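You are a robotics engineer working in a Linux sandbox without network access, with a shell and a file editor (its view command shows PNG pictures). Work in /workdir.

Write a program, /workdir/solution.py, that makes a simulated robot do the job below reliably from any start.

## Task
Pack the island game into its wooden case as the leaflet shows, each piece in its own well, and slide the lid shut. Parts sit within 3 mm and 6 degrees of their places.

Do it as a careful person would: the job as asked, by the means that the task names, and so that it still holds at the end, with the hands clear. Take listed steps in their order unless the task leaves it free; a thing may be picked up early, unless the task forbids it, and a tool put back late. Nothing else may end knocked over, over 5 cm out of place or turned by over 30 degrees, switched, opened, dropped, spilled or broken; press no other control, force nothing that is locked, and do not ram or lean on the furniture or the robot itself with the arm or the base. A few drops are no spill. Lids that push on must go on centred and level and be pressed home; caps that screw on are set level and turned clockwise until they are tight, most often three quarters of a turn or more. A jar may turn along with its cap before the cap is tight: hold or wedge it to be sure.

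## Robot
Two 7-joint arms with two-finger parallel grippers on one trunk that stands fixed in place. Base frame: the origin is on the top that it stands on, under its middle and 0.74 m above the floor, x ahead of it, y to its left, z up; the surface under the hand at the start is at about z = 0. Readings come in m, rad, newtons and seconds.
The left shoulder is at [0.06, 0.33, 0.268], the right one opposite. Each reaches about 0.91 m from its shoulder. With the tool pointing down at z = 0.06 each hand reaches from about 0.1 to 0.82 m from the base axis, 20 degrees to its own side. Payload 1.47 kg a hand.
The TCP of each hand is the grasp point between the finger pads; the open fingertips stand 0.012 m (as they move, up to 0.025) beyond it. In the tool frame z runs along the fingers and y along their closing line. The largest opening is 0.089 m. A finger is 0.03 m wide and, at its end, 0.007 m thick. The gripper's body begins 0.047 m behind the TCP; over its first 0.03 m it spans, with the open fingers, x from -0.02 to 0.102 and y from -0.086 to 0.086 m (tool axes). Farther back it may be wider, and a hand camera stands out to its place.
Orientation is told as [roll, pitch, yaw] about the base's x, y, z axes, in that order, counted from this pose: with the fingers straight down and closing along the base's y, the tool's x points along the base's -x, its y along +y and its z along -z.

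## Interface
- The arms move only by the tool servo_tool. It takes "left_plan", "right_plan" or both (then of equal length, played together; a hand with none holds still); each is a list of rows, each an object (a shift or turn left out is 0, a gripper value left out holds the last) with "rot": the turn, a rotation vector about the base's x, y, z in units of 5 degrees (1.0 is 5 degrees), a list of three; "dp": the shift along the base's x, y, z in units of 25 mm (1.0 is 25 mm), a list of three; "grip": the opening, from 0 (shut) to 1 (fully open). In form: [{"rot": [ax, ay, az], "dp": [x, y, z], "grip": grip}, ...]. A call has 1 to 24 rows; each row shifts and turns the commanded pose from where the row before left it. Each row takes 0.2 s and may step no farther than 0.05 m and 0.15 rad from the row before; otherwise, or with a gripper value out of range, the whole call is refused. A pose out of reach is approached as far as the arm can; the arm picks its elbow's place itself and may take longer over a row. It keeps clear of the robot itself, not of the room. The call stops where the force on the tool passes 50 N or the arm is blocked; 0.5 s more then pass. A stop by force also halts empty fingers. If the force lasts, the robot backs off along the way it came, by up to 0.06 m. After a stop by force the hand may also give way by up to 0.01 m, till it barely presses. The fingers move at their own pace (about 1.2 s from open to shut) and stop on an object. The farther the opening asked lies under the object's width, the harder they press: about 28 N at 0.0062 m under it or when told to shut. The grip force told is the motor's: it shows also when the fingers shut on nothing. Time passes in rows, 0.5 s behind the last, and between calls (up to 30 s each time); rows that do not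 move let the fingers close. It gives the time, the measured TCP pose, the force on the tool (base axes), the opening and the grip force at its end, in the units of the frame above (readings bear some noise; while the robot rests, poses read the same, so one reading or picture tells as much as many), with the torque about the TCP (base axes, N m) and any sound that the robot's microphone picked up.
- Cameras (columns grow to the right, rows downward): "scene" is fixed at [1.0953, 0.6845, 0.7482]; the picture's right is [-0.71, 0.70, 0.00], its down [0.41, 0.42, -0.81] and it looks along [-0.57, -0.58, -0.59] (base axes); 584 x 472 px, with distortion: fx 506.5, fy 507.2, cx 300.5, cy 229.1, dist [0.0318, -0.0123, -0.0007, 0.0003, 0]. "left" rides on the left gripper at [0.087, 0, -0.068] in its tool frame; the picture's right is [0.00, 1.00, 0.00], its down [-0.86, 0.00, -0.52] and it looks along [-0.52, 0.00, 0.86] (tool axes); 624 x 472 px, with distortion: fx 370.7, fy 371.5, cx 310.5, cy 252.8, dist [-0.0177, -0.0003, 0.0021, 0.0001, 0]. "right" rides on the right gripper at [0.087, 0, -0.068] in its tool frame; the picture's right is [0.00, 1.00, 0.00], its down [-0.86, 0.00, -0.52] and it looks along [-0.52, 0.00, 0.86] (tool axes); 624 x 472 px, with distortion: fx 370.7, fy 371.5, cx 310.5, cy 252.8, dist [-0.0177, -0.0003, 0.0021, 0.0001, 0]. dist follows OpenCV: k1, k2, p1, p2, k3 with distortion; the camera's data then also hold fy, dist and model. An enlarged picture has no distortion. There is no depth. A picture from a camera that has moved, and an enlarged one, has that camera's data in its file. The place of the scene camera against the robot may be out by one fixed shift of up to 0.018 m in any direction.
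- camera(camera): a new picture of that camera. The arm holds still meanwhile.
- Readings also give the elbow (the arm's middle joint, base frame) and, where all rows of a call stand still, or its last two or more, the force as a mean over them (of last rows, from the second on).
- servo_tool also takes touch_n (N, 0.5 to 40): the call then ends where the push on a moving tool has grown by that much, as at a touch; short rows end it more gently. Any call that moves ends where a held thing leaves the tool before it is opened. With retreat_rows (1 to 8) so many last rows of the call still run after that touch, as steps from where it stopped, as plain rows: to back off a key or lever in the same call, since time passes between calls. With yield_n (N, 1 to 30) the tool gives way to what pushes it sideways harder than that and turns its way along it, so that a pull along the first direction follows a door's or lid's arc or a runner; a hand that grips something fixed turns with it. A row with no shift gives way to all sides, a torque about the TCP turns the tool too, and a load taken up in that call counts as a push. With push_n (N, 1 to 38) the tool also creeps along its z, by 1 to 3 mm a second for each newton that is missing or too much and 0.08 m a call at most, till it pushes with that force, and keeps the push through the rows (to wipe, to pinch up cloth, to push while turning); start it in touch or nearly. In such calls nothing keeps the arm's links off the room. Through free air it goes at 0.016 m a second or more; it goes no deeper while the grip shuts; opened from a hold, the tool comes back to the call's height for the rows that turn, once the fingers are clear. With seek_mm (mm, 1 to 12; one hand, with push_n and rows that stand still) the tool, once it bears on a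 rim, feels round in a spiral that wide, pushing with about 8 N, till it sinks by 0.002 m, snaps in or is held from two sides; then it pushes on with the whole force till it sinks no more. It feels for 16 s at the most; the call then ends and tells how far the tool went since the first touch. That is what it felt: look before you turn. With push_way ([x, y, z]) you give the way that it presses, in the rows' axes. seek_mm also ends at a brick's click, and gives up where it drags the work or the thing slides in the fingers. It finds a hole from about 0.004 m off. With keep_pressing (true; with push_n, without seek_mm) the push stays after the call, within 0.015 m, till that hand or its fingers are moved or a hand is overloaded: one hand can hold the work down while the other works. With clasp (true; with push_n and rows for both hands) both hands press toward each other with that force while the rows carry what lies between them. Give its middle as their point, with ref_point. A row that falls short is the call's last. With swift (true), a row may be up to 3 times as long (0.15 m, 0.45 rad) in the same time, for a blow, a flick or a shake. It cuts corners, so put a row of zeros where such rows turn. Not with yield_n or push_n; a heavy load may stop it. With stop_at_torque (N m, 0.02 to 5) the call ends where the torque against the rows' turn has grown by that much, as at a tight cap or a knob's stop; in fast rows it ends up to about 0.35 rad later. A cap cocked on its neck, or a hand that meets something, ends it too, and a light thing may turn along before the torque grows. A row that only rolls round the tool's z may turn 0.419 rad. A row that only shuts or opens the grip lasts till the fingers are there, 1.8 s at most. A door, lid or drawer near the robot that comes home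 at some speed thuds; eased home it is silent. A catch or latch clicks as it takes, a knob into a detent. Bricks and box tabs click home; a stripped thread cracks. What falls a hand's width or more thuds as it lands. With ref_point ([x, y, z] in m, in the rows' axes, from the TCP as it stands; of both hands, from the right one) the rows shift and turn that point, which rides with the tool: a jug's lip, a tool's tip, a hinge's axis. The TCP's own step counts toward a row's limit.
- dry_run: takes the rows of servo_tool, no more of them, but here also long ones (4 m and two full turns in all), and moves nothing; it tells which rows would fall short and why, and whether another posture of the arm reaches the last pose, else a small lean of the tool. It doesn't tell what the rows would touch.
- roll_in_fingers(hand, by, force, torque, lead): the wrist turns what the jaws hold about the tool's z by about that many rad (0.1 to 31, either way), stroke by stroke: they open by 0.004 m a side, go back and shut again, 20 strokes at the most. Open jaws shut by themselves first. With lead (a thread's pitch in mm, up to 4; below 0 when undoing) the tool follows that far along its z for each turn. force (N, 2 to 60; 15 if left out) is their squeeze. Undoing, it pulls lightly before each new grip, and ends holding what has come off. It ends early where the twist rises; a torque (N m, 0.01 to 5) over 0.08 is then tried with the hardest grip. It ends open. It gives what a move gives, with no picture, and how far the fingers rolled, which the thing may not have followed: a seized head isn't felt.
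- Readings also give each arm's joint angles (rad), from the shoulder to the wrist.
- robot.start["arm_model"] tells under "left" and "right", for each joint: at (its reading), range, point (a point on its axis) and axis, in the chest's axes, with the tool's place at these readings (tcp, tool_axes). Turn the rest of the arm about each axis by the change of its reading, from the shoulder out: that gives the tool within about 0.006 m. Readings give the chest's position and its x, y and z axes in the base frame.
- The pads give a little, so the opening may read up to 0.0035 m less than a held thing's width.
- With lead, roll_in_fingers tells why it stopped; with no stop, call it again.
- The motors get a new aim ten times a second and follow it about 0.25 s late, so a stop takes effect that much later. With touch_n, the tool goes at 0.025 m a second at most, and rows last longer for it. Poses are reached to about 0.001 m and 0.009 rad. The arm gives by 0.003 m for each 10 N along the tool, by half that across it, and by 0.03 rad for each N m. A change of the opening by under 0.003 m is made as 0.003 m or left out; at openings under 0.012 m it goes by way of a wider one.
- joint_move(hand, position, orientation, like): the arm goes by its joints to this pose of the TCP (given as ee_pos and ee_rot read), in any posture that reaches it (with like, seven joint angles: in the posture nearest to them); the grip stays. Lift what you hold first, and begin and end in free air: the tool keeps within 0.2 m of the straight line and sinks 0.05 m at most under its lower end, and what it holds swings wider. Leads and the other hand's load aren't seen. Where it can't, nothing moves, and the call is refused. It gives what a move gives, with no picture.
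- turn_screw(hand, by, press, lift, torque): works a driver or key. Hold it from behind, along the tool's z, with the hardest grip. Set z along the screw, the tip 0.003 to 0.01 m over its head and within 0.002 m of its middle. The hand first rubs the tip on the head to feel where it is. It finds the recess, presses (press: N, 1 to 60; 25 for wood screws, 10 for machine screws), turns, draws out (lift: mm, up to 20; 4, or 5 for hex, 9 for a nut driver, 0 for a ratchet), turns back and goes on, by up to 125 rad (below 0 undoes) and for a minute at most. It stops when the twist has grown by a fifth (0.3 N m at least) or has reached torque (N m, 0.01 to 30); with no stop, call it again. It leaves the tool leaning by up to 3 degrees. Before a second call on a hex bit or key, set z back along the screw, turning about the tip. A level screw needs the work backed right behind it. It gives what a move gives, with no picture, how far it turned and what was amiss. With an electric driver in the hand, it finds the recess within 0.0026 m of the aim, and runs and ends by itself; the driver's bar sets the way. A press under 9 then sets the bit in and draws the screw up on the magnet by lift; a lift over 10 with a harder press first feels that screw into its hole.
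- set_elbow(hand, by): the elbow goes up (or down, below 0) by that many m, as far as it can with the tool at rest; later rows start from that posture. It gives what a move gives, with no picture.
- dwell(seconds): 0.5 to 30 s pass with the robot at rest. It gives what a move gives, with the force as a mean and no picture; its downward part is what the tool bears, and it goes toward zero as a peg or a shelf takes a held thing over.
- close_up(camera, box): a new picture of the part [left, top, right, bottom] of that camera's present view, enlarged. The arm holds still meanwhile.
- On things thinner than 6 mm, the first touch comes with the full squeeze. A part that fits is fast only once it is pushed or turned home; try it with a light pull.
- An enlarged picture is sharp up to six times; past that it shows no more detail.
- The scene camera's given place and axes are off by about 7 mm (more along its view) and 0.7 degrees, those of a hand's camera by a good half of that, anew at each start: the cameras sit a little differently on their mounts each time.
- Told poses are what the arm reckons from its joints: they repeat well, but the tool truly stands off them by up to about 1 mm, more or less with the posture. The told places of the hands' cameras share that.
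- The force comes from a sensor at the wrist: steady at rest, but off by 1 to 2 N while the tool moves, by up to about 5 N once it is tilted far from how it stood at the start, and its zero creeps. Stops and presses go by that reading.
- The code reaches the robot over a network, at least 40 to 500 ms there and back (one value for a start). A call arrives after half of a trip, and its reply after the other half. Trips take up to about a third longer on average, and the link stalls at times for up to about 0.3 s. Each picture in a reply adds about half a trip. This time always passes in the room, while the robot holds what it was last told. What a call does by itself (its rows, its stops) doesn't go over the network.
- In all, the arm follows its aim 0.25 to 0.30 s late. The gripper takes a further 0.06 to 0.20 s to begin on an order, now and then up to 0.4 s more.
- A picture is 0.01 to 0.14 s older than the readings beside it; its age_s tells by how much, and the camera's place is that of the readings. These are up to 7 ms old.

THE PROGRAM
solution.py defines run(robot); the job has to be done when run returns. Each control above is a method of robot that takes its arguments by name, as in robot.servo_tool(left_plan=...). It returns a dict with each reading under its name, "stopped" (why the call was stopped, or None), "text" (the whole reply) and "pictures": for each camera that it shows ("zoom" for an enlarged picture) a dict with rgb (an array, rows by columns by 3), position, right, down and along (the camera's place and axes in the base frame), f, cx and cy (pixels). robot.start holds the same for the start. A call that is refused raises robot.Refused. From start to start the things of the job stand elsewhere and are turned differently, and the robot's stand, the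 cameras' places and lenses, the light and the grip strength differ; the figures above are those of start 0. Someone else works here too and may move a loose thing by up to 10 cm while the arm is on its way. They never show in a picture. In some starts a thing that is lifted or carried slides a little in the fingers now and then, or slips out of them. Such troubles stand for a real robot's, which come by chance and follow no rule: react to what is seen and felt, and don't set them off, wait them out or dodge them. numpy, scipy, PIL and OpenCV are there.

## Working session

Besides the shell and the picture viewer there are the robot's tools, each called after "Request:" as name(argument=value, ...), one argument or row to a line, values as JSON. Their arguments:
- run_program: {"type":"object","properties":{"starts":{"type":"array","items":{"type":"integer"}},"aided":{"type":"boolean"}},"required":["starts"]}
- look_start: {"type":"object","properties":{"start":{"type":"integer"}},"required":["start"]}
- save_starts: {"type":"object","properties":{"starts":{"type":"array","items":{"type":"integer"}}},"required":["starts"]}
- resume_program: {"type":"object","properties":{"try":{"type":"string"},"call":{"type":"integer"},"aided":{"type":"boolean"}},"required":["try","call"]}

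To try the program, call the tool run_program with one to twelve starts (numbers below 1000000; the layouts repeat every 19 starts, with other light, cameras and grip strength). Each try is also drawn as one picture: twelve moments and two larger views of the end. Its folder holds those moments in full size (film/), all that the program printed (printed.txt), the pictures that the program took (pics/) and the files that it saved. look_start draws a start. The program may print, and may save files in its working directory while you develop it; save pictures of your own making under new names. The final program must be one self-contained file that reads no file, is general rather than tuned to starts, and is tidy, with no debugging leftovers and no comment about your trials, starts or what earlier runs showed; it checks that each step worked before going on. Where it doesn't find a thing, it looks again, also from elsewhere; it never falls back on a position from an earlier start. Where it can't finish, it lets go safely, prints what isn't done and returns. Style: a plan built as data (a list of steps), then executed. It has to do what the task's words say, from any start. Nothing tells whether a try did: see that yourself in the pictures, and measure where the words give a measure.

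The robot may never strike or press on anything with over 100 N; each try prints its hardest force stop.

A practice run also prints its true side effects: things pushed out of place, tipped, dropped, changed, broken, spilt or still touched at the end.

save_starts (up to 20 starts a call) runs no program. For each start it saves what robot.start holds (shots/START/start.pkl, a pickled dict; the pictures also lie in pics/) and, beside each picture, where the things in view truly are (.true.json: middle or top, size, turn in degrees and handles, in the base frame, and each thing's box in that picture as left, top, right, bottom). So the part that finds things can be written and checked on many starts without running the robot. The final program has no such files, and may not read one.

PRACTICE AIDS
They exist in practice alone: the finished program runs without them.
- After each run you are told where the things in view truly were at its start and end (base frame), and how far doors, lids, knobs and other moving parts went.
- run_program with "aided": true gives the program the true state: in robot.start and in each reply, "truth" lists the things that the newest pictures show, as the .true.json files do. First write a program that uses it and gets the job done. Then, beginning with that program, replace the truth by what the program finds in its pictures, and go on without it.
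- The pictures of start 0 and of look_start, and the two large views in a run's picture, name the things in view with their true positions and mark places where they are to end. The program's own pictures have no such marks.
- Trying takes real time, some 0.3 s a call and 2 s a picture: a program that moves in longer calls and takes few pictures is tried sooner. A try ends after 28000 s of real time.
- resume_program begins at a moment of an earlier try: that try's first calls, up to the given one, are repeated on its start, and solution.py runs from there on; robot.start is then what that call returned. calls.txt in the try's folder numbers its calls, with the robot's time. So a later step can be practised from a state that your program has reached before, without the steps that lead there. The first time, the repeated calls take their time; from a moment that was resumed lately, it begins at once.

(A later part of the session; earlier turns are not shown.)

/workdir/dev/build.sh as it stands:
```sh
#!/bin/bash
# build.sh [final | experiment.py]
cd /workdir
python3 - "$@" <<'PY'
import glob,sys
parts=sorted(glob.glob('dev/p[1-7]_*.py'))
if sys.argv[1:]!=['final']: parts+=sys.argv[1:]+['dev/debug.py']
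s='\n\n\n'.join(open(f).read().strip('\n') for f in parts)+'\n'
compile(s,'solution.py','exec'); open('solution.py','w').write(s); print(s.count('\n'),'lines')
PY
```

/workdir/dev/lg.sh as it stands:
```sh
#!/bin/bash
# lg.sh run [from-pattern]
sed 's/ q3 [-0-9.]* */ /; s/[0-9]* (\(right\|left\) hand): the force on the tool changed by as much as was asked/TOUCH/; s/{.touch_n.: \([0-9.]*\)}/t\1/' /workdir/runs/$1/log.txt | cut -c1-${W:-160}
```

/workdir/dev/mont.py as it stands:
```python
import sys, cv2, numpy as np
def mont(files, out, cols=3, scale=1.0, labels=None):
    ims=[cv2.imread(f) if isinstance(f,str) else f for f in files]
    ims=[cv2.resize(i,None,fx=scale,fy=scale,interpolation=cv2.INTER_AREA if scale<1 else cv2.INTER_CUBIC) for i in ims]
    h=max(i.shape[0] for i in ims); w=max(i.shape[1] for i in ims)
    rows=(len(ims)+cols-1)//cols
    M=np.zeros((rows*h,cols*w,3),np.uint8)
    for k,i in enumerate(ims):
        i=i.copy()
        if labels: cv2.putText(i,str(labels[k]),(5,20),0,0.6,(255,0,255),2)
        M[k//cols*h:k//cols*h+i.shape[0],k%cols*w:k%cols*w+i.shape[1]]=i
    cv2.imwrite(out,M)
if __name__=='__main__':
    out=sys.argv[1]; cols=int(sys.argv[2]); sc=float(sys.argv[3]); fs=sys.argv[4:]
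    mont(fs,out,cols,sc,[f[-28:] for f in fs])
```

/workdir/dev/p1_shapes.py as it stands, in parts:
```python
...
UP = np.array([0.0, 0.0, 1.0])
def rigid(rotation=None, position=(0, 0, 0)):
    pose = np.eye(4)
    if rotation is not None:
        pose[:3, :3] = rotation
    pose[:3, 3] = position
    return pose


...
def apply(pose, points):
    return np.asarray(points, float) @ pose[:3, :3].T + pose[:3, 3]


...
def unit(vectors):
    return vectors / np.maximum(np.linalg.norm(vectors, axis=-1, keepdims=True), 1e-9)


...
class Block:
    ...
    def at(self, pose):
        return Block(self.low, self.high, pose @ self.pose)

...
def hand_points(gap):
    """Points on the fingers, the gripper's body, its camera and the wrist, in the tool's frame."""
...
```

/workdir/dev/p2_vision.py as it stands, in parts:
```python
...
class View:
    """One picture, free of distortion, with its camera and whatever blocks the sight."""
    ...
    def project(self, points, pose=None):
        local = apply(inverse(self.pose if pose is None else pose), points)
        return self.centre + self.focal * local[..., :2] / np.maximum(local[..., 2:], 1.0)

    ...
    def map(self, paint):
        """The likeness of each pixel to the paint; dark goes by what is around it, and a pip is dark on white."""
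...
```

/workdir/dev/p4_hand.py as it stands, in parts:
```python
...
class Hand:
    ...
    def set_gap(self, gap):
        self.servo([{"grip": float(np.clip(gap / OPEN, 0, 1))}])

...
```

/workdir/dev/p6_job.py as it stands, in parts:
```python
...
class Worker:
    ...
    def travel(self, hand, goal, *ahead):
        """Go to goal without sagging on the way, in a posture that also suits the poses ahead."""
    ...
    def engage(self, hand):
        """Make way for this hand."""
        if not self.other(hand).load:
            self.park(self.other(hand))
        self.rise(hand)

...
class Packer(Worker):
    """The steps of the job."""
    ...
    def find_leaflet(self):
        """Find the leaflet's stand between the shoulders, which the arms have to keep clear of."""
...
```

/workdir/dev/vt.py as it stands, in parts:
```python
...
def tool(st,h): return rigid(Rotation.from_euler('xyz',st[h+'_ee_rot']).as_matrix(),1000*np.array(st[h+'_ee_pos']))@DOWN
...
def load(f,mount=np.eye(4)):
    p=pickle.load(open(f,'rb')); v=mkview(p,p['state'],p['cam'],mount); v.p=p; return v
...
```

```bash
cd /workdir && cat > dev/at.sh <<'E'
#!/bin/bash
# at.sh RUN call before after
n=$(grep -n "#$2 t" /workdir/runs/$1/log.txt | head -1 | cut -d: -f1)
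W=${W:-170} /workdir/dev/lg.sh $1 | sed -n "$((n-$3)),$((n+$4))p" | grep -v "follow\|detect " | sed 's/ T [-0-9.]* [-0-9.]* [-0-9.]* / /; s/^ *//'
echo ---
E
chmod +x dev/at.sh; dev/at.sh 017_start20 115 10 2; dev/at.sh 017_start20 209 9 2; dev/at.sh 017_start35 516 9 1;  dev/at.sh 017_start35 538 5 2; dev/at.sh 017_start35 640 5 2; dev/at.sh 017_start35 238 9 1; dev/at.sh 017_start35 260 9 1;dev/at.sh 017_start35 284 9 1
```

```text
choose_grip => [[(-0.0 0.0 16.7 y-180.0 l0.0) 42.00 58.00] (410.0 -412.5 23.0 y0.0 l0.0)]
< plan_move [right [(-0.0 0.0 16.7 y-180.0 l0.0) 42.00 58.00] (410.0 -412.5 23.0 y0.0 l0.0) False]
> take right blue box [(-0.0 0.0 16.7 y-180.0 l0.0) 42.00 58.00]
#110 t241 r j (429.0 -386.3 100.7 y-91.4 l0.1) F -0.2 0.4 -0.2 g88.8/0 
#111 t242 r s (429.1 -386.4 100.6 y-91.5 l0.1) F -0.2 0.4 -0.1 g58.0/0 
refit blue box [V112] (429.3 -386.2 23.0 y88.6 l0.0) 3.00 => (429.0 -385.9 23.0 y88.6 l0.0) e1.00 p0.92 s0.82 m0.97
#113 t244 r s (429.5 -385.4 101.6 y-91.4 l0.2) F -0.1 0.3 -0.1 g58.0/0 
#114 t246 r s (428.5 -385.7 59.8 y-91.5 l0.1) F -0.3 0.5 -0.1 g58.0/0 t5 
#115 t248 r s (429.3 -385.8 39.8 y-91.5 l0.1) F -0.2 0.3 0.2 g58.0/0 t4 
refit blue box [V116] (429.0 -385.9 23.0 y88.6 l0.0) 1.50 => (427.3 -385.2 23.0 y86.2 l0.0) e0.39 p0.41 s0.76 m0.40
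Trying to put the blue box into its well: the blue box is not between the fingers.
---
< plan_move [right [(-17.0 0.0 9.8 y-180.0 l60.0) 42.00 58.00] (508.0 -382.5 23.0 y60.0 l0.0) False]
> take right green box [(-17.0 0.0 9.8 y-180.0 l60.0) 42.00 58.00]
#204 t426 r j (446.4 -263.1 106.4 y-179.6 l30.1) F 0.7 -0.7 0.3 g88.8/0 
#205 t427 r s (446.4 -263.1 106.4 y-179.7 l30.0) F 1.0 -0.8 0.5 g57.6/0 
refit green box [V206] (436.7 -263.1 21.0 y86.4 l90.0) 3.00 => (437.7 -262.9 21.0 y86.1 l90.0) e0.95 p0.58 s1.00 m0.83
#207 t429 r s (447.5 -263.1 106.4 y179.7 l30.1) F 0.8 -0.9 0.6 g57.6/0 
#208 t432 r s (447.7 -262.8 58.3 y179.9 l30.1) F 0.9 -0.7 0.6 g57.6/0 t5 
#209 t433 r s (447.4 -262.8 38.1 y179.9 l30.1) F 0.8 -0.7 0.7 g57.6/0 t4 
refit green box [V210] (437.7 -262.9 21.0 y86.1 l90.0) 1.50 => (437.7 -262.9 21.0 y86.1 l90.0) e0.00 p0.00 s0.00 m0.00
Trying to put the green box into its well: the green box is not between the fingers.
---
< plan_move [right [(-4.5 0.0 25.5 y-0.0 l0.0) 20.00 23.50] (562.1 -2.4 22.8 y93.2 l0.0) True]
> take right first die [(-4.5 0.0 25.5 y-0.0 l0.0) 20.00 23.50]
#511 t1119 r j (596.0 -145.5 99.2 y130.0 l0.1) F -0.3 -0.2 0.5 g88.4/0 
#512 t1122 r s (595.7 -144.9 100.5 y130.1 l0.1) F -0.4 -0.4 0.6 g23.2/0 
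refit first die [V513] (593.1 -141.4 10.0 y130.2 l0.0) 3.00 => (593.3 -141.4 10.0 y130.0 l0.0) e0.98 p0.97 s1.00 m0.97
#514 t1124 r s (596.5 -144.5 105.0 y130.1 l0.0) F -0.4 0.0 0.4 g23.2/0 
#515 t1127 r s (596.1 -144.8 55.6 y130.1 l0.0) F 0.0 -0.5 0.7 g23.2/0 t5 
#516 t1129 r s (596.0 -144.8 40.7 y130.1 l0.0) F -0.1 -0.3 0.5 g23.2/0 t4 TOUCH
Trying to put the first die into its well: something is in the way to the first die.
---
refit first die [V535] (593.1 -141.4 10.0 y129.9 l0.0) 3.00 => (593.3 -141.3 10.0 y130.0 l0.0) e0.99 p0.99 s0.38 m0.97
#536 t1175 r s (595.8 -144.6 105.2 y-49.9 l0.1) F -0.1 -0.2 0.4 g23.6/0 
#537 t1178 r s (596.2 -145.1 55.6 y-49.9 l0.1) F 0.2 0.2 0.3 g23.6/0 t5 
#538 t1180 r s (596.1 -145.2 35.9 y-49.9 l0.1) F 0.1 -0.2 0.3 g23.6/0 t4 
refit first die [V539] (593.3 -141.3 10.0 y130.0 l0.0) 1.50 => (593.3 -141.3 10.0 y130.0 l0.0) e0.00 p0.00 s0.00 m0.00
Trying to put the first die into its well: the first die is not between the fingers.
---
refit second die [V637] (579.4 147.5 10.0 y90.0 l0.0) 3.00 => (579.4 147.5 10.0 y89.8 l0.0) e0.98 p0.97 s0.59 m0.98
#638 t1403 l s (580.1 147.4 104.4 y90.1 l0.1) F 0.2 0.0 0.2 g36.0/0 
#639 t1406 l s (579.2 147.7 55.5 y90.1 l0.1) F 0.2 -0.2 0.2 g36.0/0 t5 
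#640 t1407 l s (579.3 147.7 35.1 y90.1 l0.1) F 0.1 -0.2 0.0 g36.0/0 t4 
refit second die [V641] (579.4 147.5 10.0 y89.8 l0.0) 1.50 => (579.4 147.5 10.0 y89.8 l0.0) e0.00 p0.00 s0.00 m0.00
Trying to put the second die into its well: the second die is not between the fingers.
---
#231 t491 r s (559.8 -253.9 132.7 y-179.9 l0.9) F 0.5 0.0 0.5 g88.8/0 
#232 t495 r j (541.4 -230.7 120.9 y90.0 l45.0) F -0.7 0.0 1.3 g88.8/0 
#233 t496 r s (540.8 -230.8 107.8 y90.0 l45.0) F -0.6 0.0 1.4 g88.8/0 
#234 t498 r s (540.6 -230.7 107.7 y90.1 l45.0) F -0.5 0.1 1.2 g76.0/0 
refit teal deck [V235] (540.6 -253.8 14.0 y0.1 l90.0) 3.00 => (540.2 -254.1 14.0 y0.1 l90.0) e0.89 p0.92 s1.00 m0.90
#236 t499 r s (540.7 -230.3 103.3 y90.0 l45.0) F -1.2 0.1 1.6 g76.0/0 
#237 t502 r s (540.8 -231.2 50.5 y90.0 l45.0) F -1.2 0.2 1.2 g76.0/0 t5 
#238 t504 r s (541.2 -231.0 35.2 y90.1 l44.9) F -1.2 -0.1 1.3 g76.0/0 t4 TOUCH
Trying to put the teal deck into its well: something is in the way to the teal deck.
---
< plan_move [right [(-0.0 -20.6 3.7 y90.0 l30.0) 68.00 71.50] (539.3 -254.0 27.0 y90.0 l0.0) False]
> take right teal deck [(-0.0 -20.6 3.7 y90.0 l30.0) 68.00 71.50]
#255 t549 r j (540.1 -250.5 107.8 y90.2 l60.1) F -1.6 0.5 1.5 g88.8/0 
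#256 t551 r s (540.2 -250.6 107.7 y90.0 l60.0) F -1.6 0.5 1.3 g70.8/0 
refit teal deck [V257] (540.4 -253.9 14.0 y0.1 l90.0) 3.00 => (540.4 -254.4 14.0 y-0.0 l90.0) e0.82 p0.93 s1.00 m0.86
#258 t552 r s (540.7 -251.7 102.8 y90.0 l60.0) F -1.7 0.1 1.5 g70.8/0 
#259 t555 r s (540.6 -250.9 54.9 y90.1 l60.1) F -1.7 0.2 1.5 g70.8/0 t5 
#260 t557 r s (540.6 -251.0 54.6 y90.1 l59.8) F -1.5 0.4 1.3 g70.8/0 t4 TOUCH
Trying to put the teal deck into its well: something is in the way to the teal deck.
---
< plan_move [right [(0.0 17.0 23.3 y-90.0 l45.0) 68.00 76.00] (469.1 -262.8 27.0 y-120.0 l0.0) False]
> take right teal deck [(0.0 17.0 23.3 y-90.0 l45.0) 68.00 76.00]
#279 t606 r j (539.7 -230.6 108.5 y90.4 l45.0) F -0.7 0.5 1.1 g88.8/0 
#280 t608 r s (539.9 -230.6 107.4 y90.4 l45.0) F -0.8 0.0 0.7 g76.0/0 
refit teal deck [V281] (540.4 -253.8 14.0 y-179.9 l90.0) 3.00 => (540.2 -254.1 14.0 y180.0 l90.0) e0.82 p0.95 s1.00 m0.87
#282 t610 r s (540.5 -231.5 103.1 y89.7 l45.0) F -1.0 -0.1 1.3 g76.0/0 
#283 t613 r s (540.4 -231.2 51.1 y89.7 l45.0) F -0.9 0.2 1.6 g76.0/0 t5 
#284 t614 r s (540.6 -231.1 35.6 y89.9 l44.9) F -1.0 0.0 1.2 g76.0/0 t4 TOUCH
Trying to put the teal deck into its well: something is in the way to the teal deck.
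---
```

```bash
cd /workdir && cat > dev/e21.py <<'E'
def experiment(robot):
    P=Packer(robot); _PK[0]=P; P.find_leaflet(); h=P.left; P.engage(h)
    sc=robot.start['pictures']['scene']; eye=1000*np.array(sc['position']); mid=np.array([520,150,280.]); d=unit(mid-eye)
    z=unit(-UP+d*d[2])
    for x in (np.cross(d,z),-np.cross(d,z),-d):
        T=rigid(np.c_[x,np.cross(z,x),z],mid+110*z)
        try: P.travel(h,T)
        except Trouble as e: print(e); continue
        for g in ((70,) if abs(x@d)<.5 else (70,25)):
            h.set_gap(g); c=View(sc).project(mid[None])[0]
            robot.close_up(camera='scene',box=[int(c[0]-105),int(c[1]-105),int(c[0]+105),int(c[1]+105)])
E
dev/build.sh dev/e21.py
```

```text
2066 lines
```

Request:
run_program(
  starts=[1],
  aided=true,
)

```text
start 1: the program ran to its end; ended at 30 s after 15 calls; force stops 0; side effects: none; picture: runs/018_start1/film.png
truly, at the start (base frame, m): game case middle [0.532, -0.003, 0.032], turned 88.0 degrees; player box middle [0.424, -0.283, 0.023], turned 90.0 degrees; player box middle [0.424, -0.413, 0.023], turned 90.0 degrees; player box middle [0.424, -0.218, 0.023], turned 90.0 degrees; player box middle [0.424, -0.348, 0.023], turned 90.0 degrees; card deck middle [0.509, -0.258, 0.027], turned 90.0 degrees; card deck middle [0.509, -0.373, 0.027], turned 90.0 degrees; sand timer middle [0.594, -0.38, 0.017], turned -180.0 degrees; game die middle [0.594, -0.282, 0.015], turned 90.0 degrees; game die middle [0.617, 0.293, 0.015], turned 89.0 degrees; coin pot middle [0.615, 0.213, 0.022], turned 89.0 degrees; lighthouse pawn middle [0.594, -0.217, 0.026], turned 90.0 degrees; sliding lid middle [0.475, 0.296, 0.028], turned 89.0 degrees; island game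 tray middle [0.517, 0.295, 0.009], turned 89.0 degrees; island game leaflet middle [0.202, -0.069, 0.133], turned 90.0 degrees; island game tray middle [0.509, -0.313, 0.008], turned 90.0 degrees
truly, at the end (base frame, m): game case middle [0.532, -0.003, 0.032], turned 88.0 degrees; player box middle [0.424, -0.283, 0.023], turned 90.0 degrees; player box middle [0.424, -0.413, 0.023], turned 90.0 degrees; player box middle [0.424, -0.218, 0.023], turned 90.0 degrees; player box middle [0.424, -0.348, 0.023], turned 90.0 degrees; card deck middle [0.509, -0.258, 0.027], turned 90.0 degrees; card deck middle [0.509, -0.373, 0.027], turned 90.0 degrees; sand timer middle [0.594, -0.38, 0.017], turned -180.0 degrees; game die middle [0.594, -0.282, 0.015], turned 90.0 degrees; game die middle [0.617, 0.293, 0.015], turned 89.0 degrees; coin pot middle [0.615, 0.213, 0.022], turned 89.0 degrees; lighthouse pawn middle [0.594, -0.217, 0.026], turned 90.0 degrees; sliding lid middle [0.475, 0.296, 0.028], turned 89.0 degrees; island game tray middle [0.517, 0.295, 0.009], turned 89.0 degrees; island game tray middle [0.509, -0.313, 0.008], turned 90.0 degrees; green shorts middle [0.286, -0.612, 0.036], its own corners (two of the hem, then the upper outer ends) [[0.246, -0.66, 0.005], [0.356, -0.64, 0.005], [0.373, -0.663, 0.03], [0.243, -0.703, 0.009]], the middle of its top edge [0.371, -0.62, 0.049], 19% lying open
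 cpu 1
```

```bash
cd /workdir && cat > dev/t35.py <<'E'
from vt import *
start,calls=pickle.load(open('runs/018_start1/calls.pkl','rb')); st=dict(start); ims=[]
off=np.array(list(map(float,sys.argv[1:3]))) if sys.argv[1:] else np.zeros(2)
for n,k,r,s in calls:
    if n=='close_up':
        v=View(r['pictures']['zoom']); T=tool(st,'left'); g=1000*st['left_finger_gap']
        im=cv2.resize((255*(r['pictures']['zoom']['rgb']/255)**.6).astype('u1')[:,:,::-1],(700,700),interpolation=cv2.INTER_CUBIC); sc=700/v.size[0]
        for p in v.project(apply(T,hand_points(round(g)))): cv2.circle(im,tuple((p*sc+off).round().astype(int).tolist()),1,(0,0,255),-1)
        ims.append(im[:,100:600]); print(700/210*506/np.linalg.norm(v.eye-T[:3,3]),'px/mm')
    elif r: st.update(r)
cv2.imwrite('dev/m.png',np.hstack(ims))
E
python3 dev/t35.py
```

```text
2.185847988368958 px/mm
2.185467518652394 px/mm
2.1850866057616365 px/mm
2.1850866057616365 px/mm
```

View /workdir/dev/m.png

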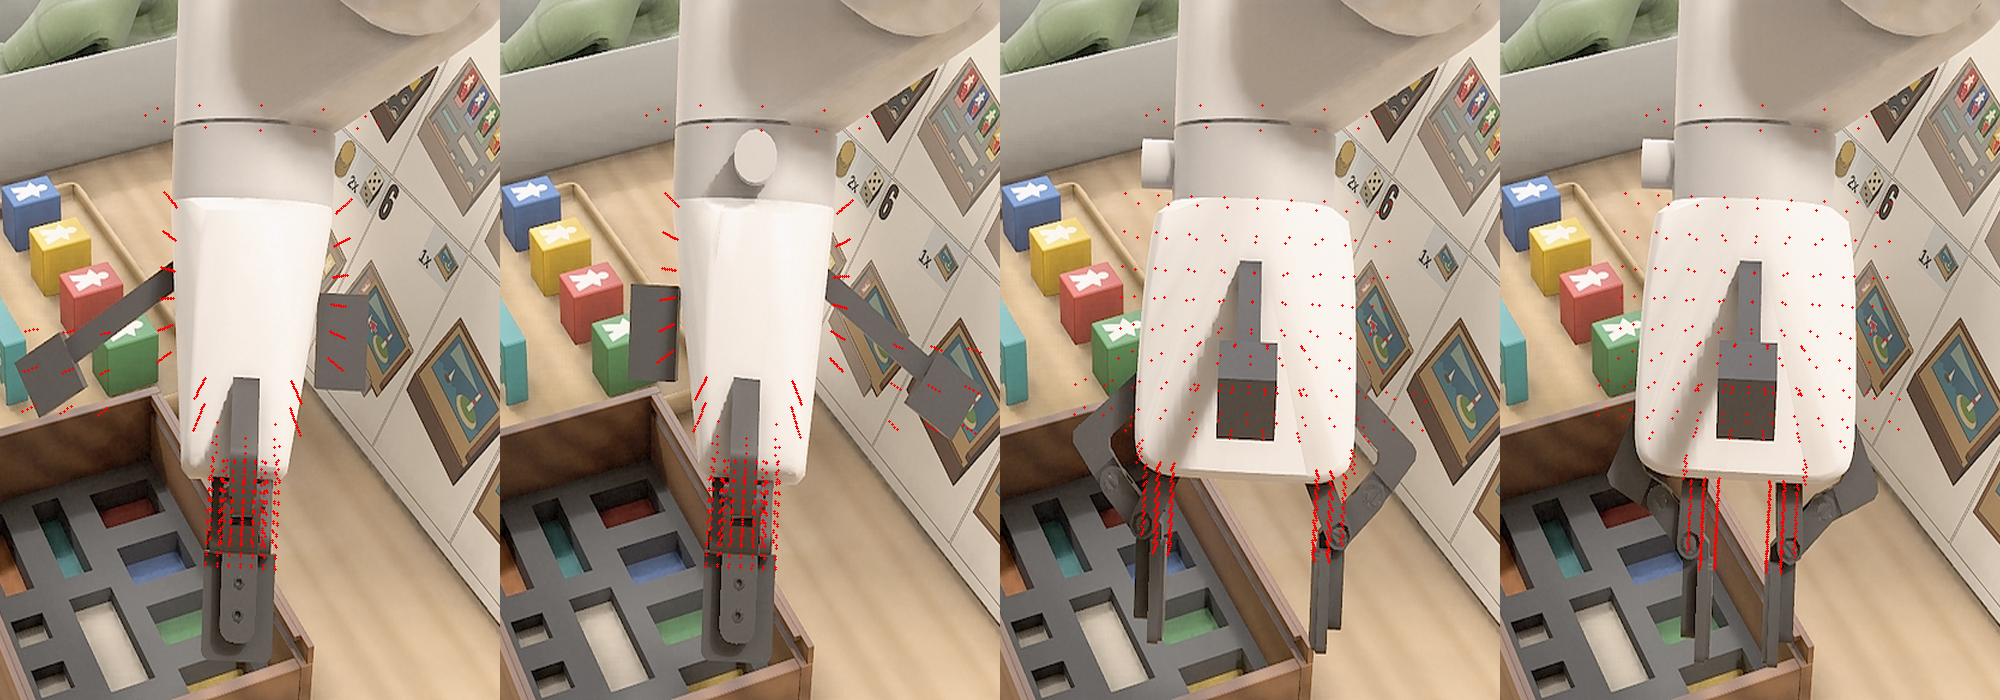

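```bash
cd /workdir && ls dev runs | head -150 && wc -l dev/p*.py
```

```text
dev:
at.sh
build.sh
col.py
debug.py
e1.py
e2.py
e20.py
e21.py
e3.py
e4.py
e5.py
e6.py
e7.py
e8.py
ed.py
faults.py
final_v1.py
fs.py
geo.py
geo_case.py
good_014.py
ins.py
jt.py
leaf.py
lg.sh
lq.sh
m.png
m2.png
m4r.pkl
ml.py
mont.py
o0.txt
o1.txt
old
p1_shapes.py
p2_vision.py
p3_arm.py
p4_hand.py
p5_world.py
p6_job.py
p7_plan.py
r1.py
r2.py
r3.py
r4.py
r5.py
show.py
sum10.py
t1.py
t10.py
t11.py
t12.py
t13.py
t14.py
t15.py
t16.py
t17.py
t18.py
t19.py
t2.py
t20.py
t21.py
t22.py
t23.py
t24.py
t25.py
t26.py
t27.py
t28.py
t29.py
t3.py
t30.py
t31.py
t32.py
t33.py
t34.py
t35.py
t4.py
t5.py
t6.py
t7.py
t8.py
t9.py
tab.py
v.pkl
vt.py
xlib.py

runs:
002_start17
003_start1
004_start4
005_start4
006_start4
007_start0
007_start1
007_start9
008_start1
008_start2
009_start1
010_start1
011_start1
012_start1
012_start4
013_start0
013_start10
013_start11
013_start12
013_start13
013_start2
013_start3
013_start5
013_start6
013_start7
013_start8
013_start9
014_start13
014_start14
014_start15
014_start6
015_start16
015_start18
016_start18
017_start20
017_start23
017_start31
017_start35
018_start1
  496 dev/p1_shapes.py
  403 dev/p2_vision.py
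   67 dev/p3_arm.py
   88 dev/p4_hand.py
  246 dev/p5_world.py
  600 dev/p6_job.py
   50 dev/p7_plan.py
 1950 total
```

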